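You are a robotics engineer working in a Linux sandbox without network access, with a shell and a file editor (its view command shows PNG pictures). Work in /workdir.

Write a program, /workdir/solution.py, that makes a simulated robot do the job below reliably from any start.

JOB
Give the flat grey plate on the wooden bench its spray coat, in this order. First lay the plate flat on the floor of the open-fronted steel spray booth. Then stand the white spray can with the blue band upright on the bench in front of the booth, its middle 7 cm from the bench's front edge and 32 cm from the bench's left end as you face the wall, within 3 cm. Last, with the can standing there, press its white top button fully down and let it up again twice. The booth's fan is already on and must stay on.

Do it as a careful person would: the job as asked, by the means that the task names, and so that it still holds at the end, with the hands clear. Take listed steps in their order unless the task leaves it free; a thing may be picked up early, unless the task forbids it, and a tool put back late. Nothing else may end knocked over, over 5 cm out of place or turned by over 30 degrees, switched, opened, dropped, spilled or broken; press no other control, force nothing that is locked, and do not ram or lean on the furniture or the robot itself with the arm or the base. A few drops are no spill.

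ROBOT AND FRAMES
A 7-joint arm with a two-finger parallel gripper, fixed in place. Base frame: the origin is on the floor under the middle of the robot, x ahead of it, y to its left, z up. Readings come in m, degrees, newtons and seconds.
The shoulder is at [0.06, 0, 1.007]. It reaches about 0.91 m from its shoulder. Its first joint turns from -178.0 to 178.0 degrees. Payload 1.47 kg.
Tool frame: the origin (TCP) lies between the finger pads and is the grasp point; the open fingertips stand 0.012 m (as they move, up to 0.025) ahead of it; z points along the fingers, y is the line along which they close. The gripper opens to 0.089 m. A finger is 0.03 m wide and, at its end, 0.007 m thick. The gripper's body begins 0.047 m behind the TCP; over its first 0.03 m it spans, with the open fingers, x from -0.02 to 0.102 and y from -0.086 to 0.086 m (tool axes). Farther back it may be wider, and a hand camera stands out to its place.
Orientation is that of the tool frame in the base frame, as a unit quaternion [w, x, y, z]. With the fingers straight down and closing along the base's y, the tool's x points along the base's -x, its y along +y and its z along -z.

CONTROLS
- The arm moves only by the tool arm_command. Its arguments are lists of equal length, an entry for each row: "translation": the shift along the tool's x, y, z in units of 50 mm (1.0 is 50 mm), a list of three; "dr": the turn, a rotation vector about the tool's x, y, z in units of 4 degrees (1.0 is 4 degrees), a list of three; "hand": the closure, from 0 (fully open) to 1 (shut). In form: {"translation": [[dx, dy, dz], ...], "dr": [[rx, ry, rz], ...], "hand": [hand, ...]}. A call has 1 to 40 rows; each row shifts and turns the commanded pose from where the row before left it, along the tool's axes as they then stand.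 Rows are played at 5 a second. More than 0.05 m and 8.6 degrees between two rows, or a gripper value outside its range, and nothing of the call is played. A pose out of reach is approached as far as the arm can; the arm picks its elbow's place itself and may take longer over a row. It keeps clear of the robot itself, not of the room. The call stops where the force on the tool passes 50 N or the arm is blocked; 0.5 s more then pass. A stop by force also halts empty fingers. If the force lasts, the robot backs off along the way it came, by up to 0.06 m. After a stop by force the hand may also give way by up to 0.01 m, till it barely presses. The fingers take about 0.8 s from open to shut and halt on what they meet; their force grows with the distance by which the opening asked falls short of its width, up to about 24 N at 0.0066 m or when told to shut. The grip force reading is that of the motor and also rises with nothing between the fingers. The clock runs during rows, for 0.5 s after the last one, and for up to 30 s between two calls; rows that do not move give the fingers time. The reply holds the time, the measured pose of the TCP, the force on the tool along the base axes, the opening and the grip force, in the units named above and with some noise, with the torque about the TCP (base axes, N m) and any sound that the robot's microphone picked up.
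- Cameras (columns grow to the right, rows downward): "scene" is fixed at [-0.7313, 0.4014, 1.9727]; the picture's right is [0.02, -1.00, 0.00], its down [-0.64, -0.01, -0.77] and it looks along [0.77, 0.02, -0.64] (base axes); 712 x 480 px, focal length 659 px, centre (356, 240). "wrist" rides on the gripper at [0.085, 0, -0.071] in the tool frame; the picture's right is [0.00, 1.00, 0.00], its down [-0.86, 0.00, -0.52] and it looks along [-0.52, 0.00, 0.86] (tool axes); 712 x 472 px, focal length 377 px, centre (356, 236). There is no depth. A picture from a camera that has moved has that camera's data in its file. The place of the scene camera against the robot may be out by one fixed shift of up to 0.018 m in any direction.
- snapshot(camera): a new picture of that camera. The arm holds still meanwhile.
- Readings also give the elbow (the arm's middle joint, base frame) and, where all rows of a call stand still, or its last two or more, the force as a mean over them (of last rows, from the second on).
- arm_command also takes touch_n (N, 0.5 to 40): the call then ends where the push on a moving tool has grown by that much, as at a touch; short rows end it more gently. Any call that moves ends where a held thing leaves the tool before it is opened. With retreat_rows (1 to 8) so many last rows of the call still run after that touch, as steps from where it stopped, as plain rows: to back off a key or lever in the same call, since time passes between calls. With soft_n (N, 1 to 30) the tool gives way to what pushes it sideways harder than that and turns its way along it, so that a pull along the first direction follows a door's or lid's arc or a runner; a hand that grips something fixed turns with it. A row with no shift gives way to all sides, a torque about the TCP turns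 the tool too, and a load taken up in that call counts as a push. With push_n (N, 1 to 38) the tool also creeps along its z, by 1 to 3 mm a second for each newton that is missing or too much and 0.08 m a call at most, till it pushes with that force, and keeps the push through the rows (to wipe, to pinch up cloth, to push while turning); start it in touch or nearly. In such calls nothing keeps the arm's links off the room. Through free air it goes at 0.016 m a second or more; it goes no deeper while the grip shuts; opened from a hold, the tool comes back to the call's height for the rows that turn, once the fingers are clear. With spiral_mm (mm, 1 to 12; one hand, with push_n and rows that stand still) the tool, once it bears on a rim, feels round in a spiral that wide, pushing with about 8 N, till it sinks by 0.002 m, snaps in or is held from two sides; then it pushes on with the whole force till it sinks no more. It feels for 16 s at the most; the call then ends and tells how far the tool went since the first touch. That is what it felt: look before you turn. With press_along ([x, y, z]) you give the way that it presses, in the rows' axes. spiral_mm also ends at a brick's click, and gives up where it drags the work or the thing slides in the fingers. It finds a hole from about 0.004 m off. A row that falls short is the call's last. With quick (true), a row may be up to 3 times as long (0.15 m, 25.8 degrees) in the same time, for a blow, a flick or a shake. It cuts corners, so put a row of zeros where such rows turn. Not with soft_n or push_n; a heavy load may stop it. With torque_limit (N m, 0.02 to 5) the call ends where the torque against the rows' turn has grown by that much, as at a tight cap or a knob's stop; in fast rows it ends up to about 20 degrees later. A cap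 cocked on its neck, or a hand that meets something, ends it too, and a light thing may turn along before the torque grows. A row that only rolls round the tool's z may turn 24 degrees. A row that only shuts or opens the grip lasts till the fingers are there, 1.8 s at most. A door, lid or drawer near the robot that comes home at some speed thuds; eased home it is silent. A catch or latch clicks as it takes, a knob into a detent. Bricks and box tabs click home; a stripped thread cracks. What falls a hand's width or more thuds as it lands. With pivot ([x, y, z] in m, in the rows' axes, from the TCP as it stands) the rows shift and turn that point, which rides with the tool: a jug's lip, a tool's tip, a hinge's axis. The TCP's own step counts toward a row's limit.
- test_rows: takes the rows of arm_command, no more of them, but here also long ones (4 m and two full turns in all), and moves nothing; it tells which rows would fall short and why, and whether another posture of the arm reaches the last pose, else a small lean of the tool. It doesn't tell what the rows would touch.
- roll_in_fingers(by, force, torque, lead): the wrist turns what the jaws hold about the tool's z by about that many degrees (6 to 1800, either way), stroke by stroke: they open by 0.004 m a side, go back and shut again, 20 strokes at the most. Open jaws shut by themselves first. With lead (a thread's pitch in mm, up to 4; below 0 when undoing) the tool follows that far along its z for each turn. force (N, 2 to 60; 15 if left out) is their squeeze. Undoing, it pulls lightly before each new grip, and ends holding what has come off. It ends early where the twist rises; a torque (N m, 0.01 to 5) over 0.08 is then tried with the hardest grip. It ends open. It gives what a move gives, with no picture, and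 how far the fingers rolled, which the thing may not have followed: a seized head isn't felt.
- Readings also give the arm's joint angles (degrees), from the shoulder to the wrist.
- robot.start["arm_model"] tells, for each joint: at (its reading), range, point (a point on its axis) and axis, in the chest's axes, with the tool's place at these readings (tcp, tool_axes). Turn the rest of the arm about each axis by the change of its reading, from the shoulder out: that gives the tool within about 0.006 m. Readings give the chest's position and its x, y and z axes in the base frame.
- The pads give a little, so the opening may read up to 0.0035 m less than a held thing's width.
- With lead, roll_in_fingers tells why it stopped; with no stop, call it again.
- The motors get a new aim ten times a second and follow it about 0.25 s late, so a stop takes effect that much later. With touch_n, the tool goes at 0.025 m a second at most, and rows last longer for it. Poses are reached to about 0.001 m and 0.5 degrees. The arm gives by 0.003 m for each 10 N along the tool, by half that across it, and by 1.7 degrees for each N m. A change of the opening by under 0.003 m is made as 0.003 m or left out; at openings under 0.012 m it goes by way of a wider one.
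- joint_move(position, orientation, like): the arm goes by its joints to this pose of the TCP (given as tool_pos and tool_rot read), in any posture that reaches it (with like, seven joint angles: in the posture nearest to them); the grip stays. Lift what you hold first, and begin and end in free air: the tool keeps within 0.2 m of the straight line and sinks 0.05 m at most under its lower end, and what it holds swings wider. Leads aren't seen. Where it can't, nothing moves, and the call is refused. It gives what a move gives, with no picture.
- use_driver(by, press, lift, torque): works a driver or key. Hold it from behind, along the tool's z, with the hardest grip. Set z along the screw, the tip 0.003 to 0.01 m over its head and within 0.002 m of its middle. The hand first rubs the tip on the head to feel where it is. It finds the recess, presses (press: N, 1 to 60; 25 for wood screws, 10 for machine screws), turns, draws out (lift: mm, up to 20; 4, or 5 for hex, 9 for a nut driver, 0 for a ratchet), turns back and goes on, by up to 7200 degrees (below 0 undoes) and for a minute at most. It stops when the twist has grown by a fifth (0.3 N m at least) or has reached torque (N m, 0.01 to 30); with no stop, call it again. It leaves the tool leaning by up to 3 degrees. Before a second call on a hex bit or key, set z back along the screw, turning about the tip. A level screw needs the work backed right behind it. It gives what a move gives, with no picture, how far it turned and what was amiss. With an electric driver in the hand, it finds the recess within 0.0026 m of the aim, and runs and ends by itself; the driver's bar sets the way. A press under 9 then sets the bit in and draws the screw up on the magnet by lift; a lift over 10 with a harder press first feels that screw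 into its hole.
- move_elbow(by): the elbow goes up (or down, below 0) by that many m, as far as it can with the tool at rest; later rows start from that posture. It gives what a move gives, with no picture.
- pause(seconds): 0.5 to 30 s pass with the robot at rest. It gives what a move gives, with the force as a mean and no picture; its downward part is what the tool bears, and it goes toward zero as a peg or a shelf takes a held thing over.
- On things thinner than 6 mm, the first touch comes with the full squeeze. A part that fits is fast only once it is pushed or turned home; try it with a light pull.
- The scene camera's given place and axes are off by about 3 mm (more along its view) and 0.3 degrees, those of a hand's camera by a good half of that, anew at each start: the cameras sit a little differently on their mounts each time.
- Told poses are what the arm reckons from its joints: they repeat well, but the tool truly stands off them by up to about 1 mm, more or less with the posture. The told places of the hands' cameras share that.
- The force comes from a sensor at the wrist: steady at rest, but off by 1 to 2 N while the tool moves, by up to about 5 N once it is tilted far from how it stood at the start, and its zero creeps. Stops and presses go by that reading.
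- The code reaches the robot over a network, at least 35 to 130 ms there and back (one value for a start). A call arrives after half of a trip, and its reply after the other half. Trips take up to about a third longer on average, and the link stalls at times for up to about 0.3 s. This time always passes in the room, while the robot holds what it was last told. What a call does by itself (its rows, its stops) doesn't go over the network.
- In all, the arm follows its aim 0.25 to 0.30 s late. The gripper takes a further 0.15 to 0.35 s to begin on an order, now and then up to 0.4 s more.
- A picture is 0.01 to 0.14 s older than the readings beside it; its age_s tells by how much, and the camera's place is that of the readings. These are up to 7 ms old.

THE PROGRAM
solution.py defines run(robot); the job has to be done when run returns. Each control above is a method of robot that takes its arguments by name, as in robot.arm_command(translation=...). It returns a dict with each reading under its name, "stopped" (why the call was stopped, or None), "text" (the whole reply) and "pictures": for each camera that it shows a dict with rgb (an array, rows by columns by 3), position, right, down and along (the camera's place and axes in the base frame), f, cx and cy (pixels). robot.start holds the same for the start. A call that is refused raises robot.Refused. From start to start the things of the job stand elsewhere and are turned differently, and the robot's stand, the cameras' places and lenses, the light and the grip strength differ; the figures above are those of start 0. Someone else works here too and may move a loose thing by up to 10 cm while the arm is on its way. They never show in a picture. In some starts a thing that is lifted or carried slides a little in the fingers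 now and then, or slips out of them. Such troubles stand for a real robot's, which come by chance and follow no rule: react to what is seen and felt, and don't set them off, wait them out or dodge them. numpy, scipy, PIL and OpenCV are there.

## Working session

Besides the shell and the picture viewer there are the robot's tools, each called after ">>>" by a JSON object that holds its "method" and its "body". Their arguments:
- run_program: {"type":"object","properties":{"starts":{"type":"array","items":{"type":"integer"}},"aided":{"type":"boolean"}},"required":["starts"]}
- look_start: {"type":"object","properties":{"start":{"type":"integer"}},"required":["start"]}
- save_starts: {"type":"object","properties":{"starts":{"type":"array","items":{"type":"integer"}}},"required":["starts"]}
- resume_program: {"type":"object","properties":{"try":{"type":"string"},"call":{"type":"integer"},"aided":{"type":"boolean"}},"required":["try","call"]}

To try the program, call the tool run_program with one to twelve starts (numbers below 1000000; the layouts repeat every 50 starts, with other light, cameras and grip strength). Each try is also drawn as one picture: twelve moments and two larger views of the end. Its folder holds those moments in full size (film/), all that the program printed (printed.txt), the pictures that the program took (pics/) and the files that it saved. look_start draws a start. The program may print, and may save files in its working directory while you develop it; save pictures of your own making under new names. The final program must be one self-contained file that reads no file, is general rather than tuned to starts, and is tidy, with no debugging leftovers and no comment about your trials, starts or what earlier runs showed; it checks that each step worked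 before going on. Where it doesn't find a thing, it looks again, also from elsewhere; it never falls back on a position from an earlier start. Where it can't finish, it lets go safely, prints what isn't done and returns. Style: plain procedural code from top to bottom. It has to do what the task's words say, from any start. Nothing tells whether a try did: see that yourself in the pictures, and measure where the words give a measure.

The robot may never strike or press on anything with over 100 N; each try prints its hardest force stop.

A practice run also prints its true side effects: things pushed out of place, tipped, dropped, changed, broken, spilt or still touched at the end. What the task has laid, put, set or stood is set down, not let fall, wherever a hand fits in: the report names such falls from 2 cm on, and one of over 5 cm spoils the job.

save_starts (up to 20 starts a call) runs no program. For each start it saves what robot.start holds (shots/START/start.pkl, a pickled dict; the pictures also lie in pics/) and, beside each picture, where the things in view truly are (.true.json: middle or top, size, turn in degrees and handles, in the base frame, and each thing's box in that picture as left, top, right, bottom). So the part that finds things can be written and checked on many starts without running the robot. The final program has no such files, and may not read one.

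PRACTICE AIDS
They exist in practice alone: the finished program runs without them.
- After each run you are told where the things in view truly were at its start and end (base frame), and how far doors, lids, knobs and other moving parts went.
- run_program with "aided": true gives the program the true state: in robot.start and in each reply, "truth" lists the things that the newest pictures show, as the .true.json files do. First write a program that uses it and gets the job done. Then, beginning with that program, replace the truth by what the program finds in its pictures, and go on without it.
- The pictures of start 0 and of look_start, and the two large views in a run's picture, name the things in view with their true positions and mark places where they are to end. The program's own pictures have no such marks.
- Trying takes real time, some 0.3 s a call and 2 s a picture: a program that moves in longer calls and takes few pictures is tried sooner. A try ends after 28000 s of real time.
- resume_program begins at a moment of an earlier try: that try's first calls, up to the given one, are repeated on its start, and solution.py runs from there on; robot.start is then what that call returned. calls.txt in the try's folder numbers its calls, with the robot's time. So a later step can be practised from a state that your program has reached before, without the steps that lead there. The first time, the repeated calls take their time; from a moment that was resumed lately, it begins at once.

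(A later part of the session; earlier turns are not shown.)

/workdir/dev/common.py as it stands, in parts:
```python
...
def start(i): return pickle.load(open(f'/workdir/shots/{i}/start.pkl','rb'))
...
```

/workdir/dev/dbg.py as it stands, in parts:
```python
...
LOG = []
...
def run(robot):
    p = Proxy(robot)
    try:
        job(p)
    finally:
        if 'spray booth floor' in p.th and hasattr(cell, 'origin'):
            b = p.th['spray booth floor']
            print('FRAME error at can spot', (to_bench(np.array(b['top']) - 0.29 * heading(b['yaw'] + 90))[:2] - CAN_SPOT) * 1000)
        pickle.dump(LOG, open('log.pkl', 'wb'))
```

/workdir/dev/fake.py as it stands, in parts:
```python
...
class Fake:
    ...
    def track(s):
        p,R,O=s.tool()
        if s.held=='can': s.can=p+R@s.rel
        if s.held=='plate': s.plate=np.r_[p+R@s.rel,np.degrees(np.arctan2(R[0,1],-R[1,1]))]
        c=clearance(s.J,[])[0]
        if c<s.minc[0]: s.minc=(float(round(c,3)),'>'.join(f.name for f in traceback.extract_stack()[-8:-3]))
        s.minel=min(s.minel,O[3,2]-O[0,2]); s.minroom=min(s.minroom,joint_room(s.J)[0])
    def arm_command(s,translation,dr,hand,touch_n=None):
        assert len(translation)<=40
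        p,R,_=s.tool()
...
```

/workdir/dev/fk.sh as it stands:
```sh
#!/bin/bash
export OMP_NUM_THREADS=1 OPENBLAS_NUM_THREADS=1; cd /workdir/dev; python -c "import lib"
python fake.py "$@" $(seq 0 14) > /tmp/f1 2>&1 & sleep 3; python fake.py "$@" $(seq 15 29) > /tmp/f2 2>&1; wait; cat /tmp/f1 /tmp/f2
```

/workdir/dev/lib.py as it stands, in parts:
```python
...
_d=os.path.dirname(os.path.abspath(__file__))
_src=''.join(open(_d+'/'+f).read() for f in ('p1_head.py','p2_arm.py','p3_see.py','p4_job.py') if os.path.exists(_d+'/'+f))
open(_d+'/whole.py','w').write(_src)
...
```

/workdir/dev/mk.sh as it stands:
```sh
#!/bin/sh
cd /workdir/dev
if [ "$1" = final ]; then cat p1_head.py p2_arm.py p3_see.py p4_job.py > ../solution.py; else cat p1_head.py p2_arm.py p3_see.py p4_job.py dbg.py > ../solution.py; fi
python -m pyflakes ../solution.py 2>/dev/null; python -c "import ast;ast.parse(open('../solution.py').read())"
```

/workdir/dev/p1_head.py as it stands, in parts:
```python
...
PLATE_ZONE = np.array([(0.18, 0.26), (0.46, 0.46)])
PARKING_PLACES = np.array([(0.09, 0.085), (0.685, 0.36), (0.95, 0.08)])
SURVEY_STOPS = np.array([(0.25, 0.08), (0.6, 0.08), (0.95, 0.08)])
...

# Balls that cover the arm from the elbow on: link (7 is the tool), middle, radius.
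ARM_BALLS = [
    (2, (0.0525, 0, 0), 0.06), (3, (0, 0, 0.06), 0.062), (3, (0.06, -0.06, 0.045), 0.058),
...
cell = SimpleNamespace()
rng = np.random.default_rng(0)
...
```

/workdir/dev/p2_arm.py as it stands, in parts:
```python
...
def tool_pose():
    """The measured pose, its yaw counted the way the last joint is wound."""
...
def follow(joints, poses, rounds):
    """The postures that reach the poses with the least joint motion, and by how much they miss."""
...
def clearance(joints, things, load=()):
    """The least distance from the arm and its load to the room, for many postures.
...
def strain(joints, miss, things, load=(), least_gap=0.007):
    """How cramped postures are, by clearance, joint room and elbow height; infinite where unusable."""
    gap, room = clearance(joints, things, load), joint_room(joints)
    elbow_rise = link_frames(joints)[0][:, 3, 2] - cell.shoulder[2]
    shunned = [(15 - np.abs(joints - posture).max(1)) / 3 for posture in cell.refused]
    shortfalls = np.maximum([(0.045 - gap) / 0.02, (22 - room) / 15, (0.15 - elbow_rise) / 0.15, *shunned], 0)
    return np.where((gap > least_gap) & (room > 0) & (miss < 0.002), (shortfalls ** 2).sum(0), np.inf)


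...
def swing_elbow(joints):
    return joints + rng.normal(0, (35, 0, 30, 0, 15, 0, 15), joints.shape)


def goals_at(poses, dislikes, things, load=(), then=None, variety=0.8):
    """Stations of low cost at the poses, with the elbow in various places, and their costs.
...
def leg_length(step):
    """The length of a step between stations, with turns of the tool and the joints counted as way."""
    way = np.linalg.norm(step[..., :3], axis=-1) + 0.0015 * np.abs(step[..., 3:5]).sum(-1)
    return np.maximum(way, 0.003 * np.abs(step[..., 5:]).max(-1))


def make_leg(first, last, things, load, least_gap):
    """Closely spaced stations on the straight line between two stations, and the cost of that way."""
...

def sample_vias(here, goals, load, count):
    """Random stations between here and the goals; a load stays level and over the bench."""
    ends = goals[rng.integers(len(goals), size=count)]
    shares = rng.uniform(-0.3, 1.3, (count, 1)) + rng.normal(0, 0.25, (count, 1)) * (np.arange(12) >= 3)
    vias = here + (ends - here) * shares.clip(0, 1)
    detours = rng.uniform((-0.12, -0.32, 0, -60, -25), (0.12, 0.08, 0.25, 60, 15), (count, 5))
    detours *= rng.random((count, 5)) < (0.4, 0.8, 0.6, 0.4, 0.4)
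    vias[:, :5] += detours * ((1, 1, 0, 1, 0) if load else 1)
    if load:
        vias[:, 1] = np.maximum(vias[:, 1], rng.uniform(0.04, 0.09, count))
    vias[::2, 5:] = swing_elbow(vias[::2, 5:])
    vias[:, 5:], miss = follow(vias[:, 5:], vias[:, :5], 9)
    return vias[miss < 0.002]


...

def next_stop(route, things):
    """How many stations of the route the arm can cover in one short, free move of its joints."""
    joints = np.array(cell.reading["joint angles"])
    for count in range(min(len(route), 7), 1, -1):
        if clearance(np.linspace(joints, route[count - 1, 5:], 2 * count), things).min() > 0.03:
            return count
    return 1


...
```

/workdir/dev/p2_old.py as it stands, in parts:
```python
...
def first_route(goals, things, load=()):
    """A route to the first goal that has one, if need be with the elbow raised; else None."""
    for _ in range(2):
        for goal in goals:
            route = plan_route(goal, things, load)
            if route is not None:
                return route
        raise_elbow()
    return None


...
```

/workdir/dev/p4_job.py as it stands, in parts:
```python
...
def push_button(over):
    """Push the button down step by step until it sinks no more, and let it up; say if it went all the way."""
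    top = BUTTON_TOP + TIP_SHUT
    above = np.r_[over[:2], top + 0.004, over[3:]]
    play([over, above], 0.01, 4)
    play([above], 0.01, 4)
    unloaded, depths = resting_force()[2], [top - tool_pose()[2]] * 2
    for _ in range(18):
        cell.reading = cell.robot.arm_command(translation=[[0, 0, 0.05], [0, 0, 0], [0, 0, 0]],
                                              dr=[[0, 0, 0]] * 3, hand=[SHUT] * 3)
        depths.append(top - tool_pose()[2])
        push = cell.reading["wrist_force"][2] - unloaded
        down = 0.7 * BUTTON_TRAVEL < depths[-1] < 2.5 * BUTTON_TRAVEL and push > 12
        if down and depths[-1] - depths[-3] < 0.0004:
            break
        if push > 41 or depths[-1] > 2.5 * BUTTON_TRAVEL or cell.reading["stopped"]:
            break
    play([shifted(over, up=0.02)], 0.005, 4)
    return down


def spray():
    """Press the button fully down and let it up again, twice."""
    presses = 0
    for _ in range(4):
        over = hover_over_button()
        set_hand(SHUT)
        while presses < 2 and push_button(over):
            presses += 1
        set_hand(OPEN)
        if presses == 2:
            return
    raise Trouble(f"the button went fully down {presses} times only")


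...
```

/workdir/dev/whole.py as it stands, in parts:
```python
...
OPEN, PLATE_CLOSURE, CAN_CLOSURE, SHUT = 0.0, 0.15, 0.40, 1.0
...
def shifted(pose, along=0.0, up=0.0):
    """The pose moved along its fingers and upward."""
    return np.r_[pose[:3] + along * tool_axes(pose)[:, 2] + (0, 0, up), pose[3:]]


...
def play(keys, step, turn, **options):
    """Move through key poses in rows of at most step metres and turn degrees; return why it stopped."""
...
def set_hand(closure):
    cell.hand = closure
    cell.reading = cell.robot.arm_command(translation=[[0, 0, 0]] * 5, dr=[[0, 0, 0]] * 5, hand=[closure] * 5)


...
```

```bash
cd /workdir/dev; python - <<'E'
s=open('p2_arm.py').read()
old=s[s.index('def sample_vias'):s.index('def next_stop')]
new='''def scatter(stations, spread, load):
    """Stations at random detours from the given ones; a load stays level and over the bench."""
    count = len(stations)
    detours = rng.uniform(*spread, (count, 5)) * (rng.random((count, 5)) < (0.5, 0.8, 0.6, 0.5, 0.4))
    vias = np.c_[stations[:, :5] + detours * ((1, 1, 0, 1, 0) if load else 1), stations[:, 5:]]
    if load:
        vias[:, 1] = np.maximum(vias[:, 1], rng.uniform(0.04, 0.09, count))
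    vias[::2, 5:] = swing_elbow(vias[::2, 5:])
    vias[:, 5:], miss = follow(vias[:, 5:], vias[:, :5], 9)
    return vias[miss < 0.002]


def search_route(here, vias, goals, goal_costs, things, load):
    """The cost and the stations of a cheap way over the vias to one of the goals.

    Legs are tested as they are needed, and the longer the search takes, the shorter the legs it tries.
    """
    least_gap = min(0.007, clearance(here[None, 5:], things, load)[0] - 0.002)
    nodes = np.vstack([here, goals, vias])
    strains = np.r_[0, strain(nodes[1:, 5:], 0, things, load)]
    nodes, strains = nodes[np.isfinite(strains)], strains[np.isfinite(strains)]
    lengths = leg_length(nodes[:, None] - nodes)
    hopes = lengths * (1.2 + (strains[:, None] + strains) / 2) + 0.05
    known, tested, legs = np.full(hopes.shape, np.inf), np.zeros(hopes.shape, bool), {}
    for turn in range(150):
        settle = turn >= 50 and np.isfinite(dijkstra(known, indices=0)[1:len(goals) + 1].min())
        guesses = np.where(tested | settle, known, hopes + (1 + turn / 4) * lengths ** 2)
        totals, before = dijkstra(guesses, indices=0, return_predecessors=True)
        totals = totals[1:len(goals) + 1] + goal_costs
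        if not np.isfinite(totals.min()):
            break
        path = [1 + totals.argmin()]
        while path[0]:
            path.insert(0, before[path[0]])
        pairs = list(zip(path, path[1:]))
        if all(tested[pair] for pair in pairs):
            return totals.min(), np.vstack([legs[pair] for pair in pairs])
        for pair in set(pairs) - set(legs):
            tested[pair] = True
            legs[pair], known[pair] = make_leg(*nodes[list(pair)], things, load, least_gap)
    return np.inf, []


def plan_route(poses, dislikes, things, load=(), then=None):
    """Stations up to the best of the poses that can be reached; none if there is no free way."""
    here = np.r_[tool_pose(), cell.reading["joint angles"]]
    for variety in (0.8, 3, 10, 30):
        goals, costs = goals_at(poses, dislikes, things, load, then, variety)
        if not len(goals):
            continue
        shares = rng.uniform(-0.3, 1.3, (700, 1)) + rng.normal(0, 0.25, (700, 1)) * (np.arange(12) >= 3)
        vias = scatter(here + (rng.choice(goals, 700) - here) * shares.clip(0, 1), WIDE_DETOURS, load)
        best = search_route(here, vias, goals, costs, things, load)
        if not len(best[1]):
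            continue
        for _ in range(3):
            vias = np.vstack([best[1], scatter(rng.choice(np.vstack([here, best[1]]), 250), NARROW_DETOURS, load)])
            best = min(best, search_route(here, vias, goals, costs, things, load), key=lambda found: found[0])
        return best[1]
    return []


'''
s=s.replace(old,new)
s=s.replace('''    shortfalls = np.maximum([(0.045 - gap) / 0.02, (22 - room) / 15, (0.15 - elbow_rise) / 0.15, *shunned], 0)
''','''    tightness = (np.maximum(0.05 - gap, 0) / 0.022) ** 2
    shortfalls = np.maximum([tightness, (22 - room) / 15, (0.15 - elbow_rise) / 0.15, *shunned], 0)
''')
open('p2_arm.py','w').write(s)
s=open('p1_head.py').read()
s=s.replace('''[(0.09, 0.085), (0.685, 0.36), (0.95, 0.08)]''','[(0.09, 0.085), (0.19, 0.075), (0.685, 0.27), (0.95, 0.08)]')
s=s.replace('''
# Balls that cover''','''WIDE_DETOURS = (-0.12, -0.32, 0.0, -60, -25), (0.12, 0.08, 0.25, 60, 15)
NARROW_DETOURS = (-0.05, -0.06, -0.03, -20, -12), (0.05, 0.04, 0.04, 20, 12)

# Balls that cover''')
open('p1_head.py','w').write(s)
s=open('fake.py').read()
s=s.replace("        c=clearance(s.J,[])[0]\n","        c=clearance(s.J,[])[0]\n        if not hasattr(s,'c0'): s.c0=min(0.03,clearance(np.array([s.start['joint angles']]),[])[0]); s.free=False\n        if not s.free and c>=s.c0-0.003 and c<0.03: c=1\n        else: s.free=s.free or c>=0.03\n")
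open('fake.py','w').write(s)
E
time ./fk.sh | cut -c1-260
```

```text
0 OK cpu 4 clock 136 calls 133 minc (0.026, 'run>spray>hover_over_button>tr>travel') minz 0.015 elbow 0.16 room 15 reach_can(78,35) ->115@0.1 reach_pla(133,10) ->144@0.3 reach_can(160,35) ->159@0.3 hover_ove(159,0)
1 OK cpu 6 clock 206 calls 203 minc (0.02, 'one>run>lay_plate>ca>carry') minz 0.015 elbow 0.12 room 15 reach_can(83,35) ->163@0.1 reach_pla(-99,-10) ->235@0.3 reach_can(163,35) ->164@0.3 hover_ove(164,0)
2 OK cpu 6 clock 176 calls 172 minc (0.025, 'one>run>lay_plate>ca>carry') minz 0.015 elbow 0.14 room 20 reach_can(59,35) ->162@0.1 reach_pla(50,0) ->115@0.3 reach_can(162,48) ->158@0.3 hover_ove(158,0)
3 OK cpu 6 clock 189 calls 186 minc (0.023, 'run>lay_plate>reach_plate>tr>travel') minz 0.014 elbow 0.12 room 3 reach_can(79,35) ->161@0.1 reach_pla(-95,-20) ->-54@0.3 reach_can(161,35) ->158@0.3 hover_ove(158,0)
4 OK cpu 6 clock 182 calls 179 minc (0.021, 'one>run>lay_plate>ca>carry') minz 0.015 elbow 0.12 room 6 reach_can(88,35) ->145@0.1 reach_pla(66,20) ->63@0.3 reach_can(115,35) ->23@0.3 hover_ove(23,0)
5 OK cpu 4 clock 156 calls 153 minc (0.026, 'one>run>lay_plate>ca>carry') minz 0.015 elbow 0.16 room 20 reach_can(82,35) ->81@0.1 reach_pla(144,20) ->142@0.3 reach_can(156,35) ->156@0.3 hover_ove(156,0)
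6 OK cpu 6 clock 170 calls 167 minc (0.022, 'run>move_can>reach_can>tr>travel') minz 0.015 elbow 0.14 room 8 reach_can(120,35) ->118@0.1 reach_pla(109,0) ->143@0.3 reach_can(118,35) ->86@0.3 hover_ove(26,0)
7 OK cpu 5 clock 204 calls 201 minc (0.024, 'run>spray>hover_over_button>tr>travel') minz 0.015 elbow 0.15 room 19 reach_can(74,35) ->169@0.1 reach_pla(-67,0) ->-44@0.3 reach_can(169,35) ->163@0.3 hover_ove(163,0)
8 OK cpu 5 clock 200 calls 197 minc (0.017, 'run>lay_plate>reach_plate>tr>travel') minz 0.015 elbow 0.14 room 10 reach_can(70,35) ->84@0.1 reach_pla(150,-10) ->216@0.3 reach_can(174,35) ->171@0.3 hover_ove(171,0)
9 OK cpu 7 clock 197 calls 194 minc (0.022, 'run>lay_plate>reach_plate>tr>travel') minz 0.015 elbow 0.12 room 9 reach_can(86,35) ->99@0.1 reach_pla(155,10) ->63@0.3 reach_can(144,35) ->169@0.3 hover_ove(169,0)
10 OK cpu 6 clock 158 calls 155 minc (0.026, 'one>run>lay_plate>ca>carry') minz 0.014 elbow 0.14 room 18 reach_can(85,35) ->80@0.1 reach_pla(-10,0) ->2@0.3 reach_can(155,35) ->165@0.3 hover_ove(165,0)
11 OK cpu 6 clock 200 calls 197 minc (0.02, 'one>run>lay_plate>ca>carry') minz 0.015 elbow 0.12 room 16 reach_can(84,35) ->154@0.1 reach_pla(-45,-10) ->208@0.3 reach_can(169,35) ->175@0.3 hover_ove(175,0)
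12 OK cpu 5 clock 179 calls 176 minc (0.023, 'run>move_can>reach_can>tr>travel') minz 0.015 elbow 0.14 room 14 reach_can(82,35) ->83@0.1 reach_pla(23,-10) ->214@0.3 reach_can(158,35) ->158@0.3 hover_ove(158,0)
13 OK cpu 6 clock 195 calls 192 minc (0.024, 'run>lay_plate>reach_plate>tr>travel') minz 0.014 elbow 0.10 room 13 reach_can(90,35) ->161@0.1 reach_pla(-121,-20) ->-54@0.3 reach_can(161,35) ->158@0.3 hover_ove(158,0)
14 OK cpu 6 clock 161 calls 157 minc (0.02, 'run>park_can>move_can>reach_can>slide_to') minz 0.015 elbow 0.16 room 14 reach_can(137,48) ->175@0.1 reach_pla(87,10) ->84@0.3 reach_can(160,35) ->159@0.3 hover_ove(159,0)
15 OK cpu 8 clock 181 calls 178 minc (0.026, 'run>spray>hover_over_button>tr>travel') minz 0.014 elbow 0.12 room 3 reach_can(85,35) ->169@0.1 reach_pla(166,20) ->103@0.3 reach_can(169,35) ->175@0.3 hover_ove(175,0)
16 OK cpu 5 clock 162 calls 159 minc (0.021, 'one>run>lay_plate>ca>carry') minz 0.015 elbow 0.15 room 13 reach_can(110,35) ->100@0.1 reach_pla(68,10) ->69@0.3 reach_can(160,35) ->159@0.3 hover_ove(159,0)
17 OK cpu 7 clock 154 calls 151 minc (0.026, 'run>spray>hover_over_button>tr>travel') minz 0.015 elbow 0.14 room 13 reach_can(139,35) ->153@0.1 reach_pla(60,10) ->109@0.3 reach_can(153,35) ->151@0.3 hover_ove(151,0)
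18 OK cpu 5 clock 144 calls 141 minc (0.026, 'run>spray>hover_over_button>tr>travel') minz 0.015 elbow 0.16 room 17 reach_can(135,35) ->160@0.1 reach_pla(163,10) ->114@0.3 reach_can(160,35) ->159@0.3 hover_ove(159,0)
19 OK cpu 4 clock 150 calls 146 minc (0.025, 'run>spray>hover_over_button>tr>travel') minz 0.015 elbow 0.12 room 7 reach_can(20,48) ->170@0.2 reach_pla(172,10) ->81@0.3 reach_can(140,35) ->158@0.3 hover_ove(158,0)
20 OK cpu 7 clock 169 calls 166 minc (0.026, 'one>run>lay_plate>ca>carry') minz 0.015 elbow 0.14 room 21 reach_can(71,35) ->153@0.1 reach_pla(168,10) ->120@0.3 reach_can(153,35) ->166@0.3 hover_ove(166,0)
21 OK cpu 5 clock 192 calls 188 minc (0.019, '<module>>one>run>lay_plate>grip_and_lift') minz 0.014 elbow 0.11 room 19 reach_can(79,48) ->169@0.1 reach_pla(4,-20) ->238@0.3 reach_can(169,35) ->175@0.3 hover_ove(175,0)
22 OK cpu 5 clock 184 calls 181 minc (0.022, 'run>park_can>move_can>ca>carry') minz 0.015 elbow 0.12 room 5 reach_can(131,35) ->160@0.1 reach_pla(169,-10) ->279@0.3 reach_can(160,35) ->159@0.3 hover_ove(159,0)
23 OK cpu 5 clock 136 calls 133 minc (0.026, 'run>spray>hover_over_button>tr>travel') minz 0.015 elbow 0.14 room 23 reach_can(164,35) ->174@0.1 reach_pla(208,0) ->216@0.3 reach_can(174,35) ->171@0.3 hover_ove(171,0)
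24 OK cpu 5 clock 178 calls 175 minc (0.026, 'run>spray>hover_over_button>tr>travel') minz 0.015 elbow 0.12 room 11 reach_can(82,35) ->154@0.1 reach_pla(124,20) ->103@0.3 reach_can(169,35) ->175@0.3 hover_ove(175,0)
25 OK cpu 5 clock 190 calls 186 minc (0.005, '<module>>one>run>spray>push_button') minz 0.015 elbow 0.15 room 4 reach_can(58,35) ->163@0.2 reach_pla(-7,20) ->50@0.3 reach_can(163,48) ->160@0.3 hover_ove(190,0)
26 OK cpu 5 clock 164 calls 160 minc (0.012, '<module>>one>run>spray>push_button') minz 0.015 elbow 0.18 room 16 reach_can(137,48) ->167@0.1 reach_pla(84,10) ->91@0.3 reach_can(107,35) ->102@0.3 hover_ove(132,0)
27 OK cpu 6 clock 207 calls 204 minc (0.026, 'run>spray>hover_over_button>tr>travel') minz 0.015 elbow 0.15 room 16 reach_can(89,35) ->172@0.1 reach_pla(-95,-10) ->215@0.3 reach_can(172,35) ->169@0.3 hover_ove(169,0)
28 OK cpu 6 clock 164 calls 161 minc (0.026, 'run>spray>hover_over_button>tr>travel') minz 0.015 elbow 0.16 room 9 reach_can(124,35) ->116@0.1 reach_pla(72,20) ->67@0.3 reach_can(116,35) ->149@0.3 hover_ove(149,0)
29 OK cpu 5 clock 175 calls 172 minc (0.025, 'one>run>lay_plate>ca>carry') minz 0.014 elbow 0.12 room 7 reach_can(80,35) ->139@0.1 reach_pla(-117,-20) ->-62@0.3 reach_can(139,35) ->175@0.3 hover_ove(175,0)
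real	1m27.215s
user	2m43.480s
sys	0m1.630s
```

```bash
cd /workdir/dev; python - <<'E'
s=open('p4_job.py').read()
s=s.replace('''    play([shifted(over, up=0.02)], 0.005, 4)
    return down
''','''    play([shifted(tool_pose(), up=0.0025 * len(depths))], 0.005, 4)
    return down
''')
s=s.replace('''    play([over, above], 0.01, 4)
    play([above], 0.01, 4)
''','''    for _ in range(2):
        play([above], 0.01, 4)
''')
s=s.replace('''            presses += 1
        set_hand(OPEN)
''','''            presses += 1
        play([over], 0.01, 4)
        set_hand(OPEN)
''')
open('p4_job.py','w').write(s)
s=open('dbg.py').read()
s=s.replace('''        pickle.dump(LOG, open('log.pkl', 'wb'))''','''        pickle.dump(LOG, open('log.pkl', 'wb'))
        print('.' * 3000 + '\\nEND', getattr(cell, 'said', ''))''')
open('dbg.py','w').write(s.replace("print('.' * 3000 + '\\nEND', getattr(cell, 'said', ''))","pass"))
E
./mk.sh; df -h /workdir | tail -1; du -sh /workdir/runs/007_start0
```

```text
/dev/vda        252G  1.8G   80G   3% /
58M	/workdir/runs/007_start0
```

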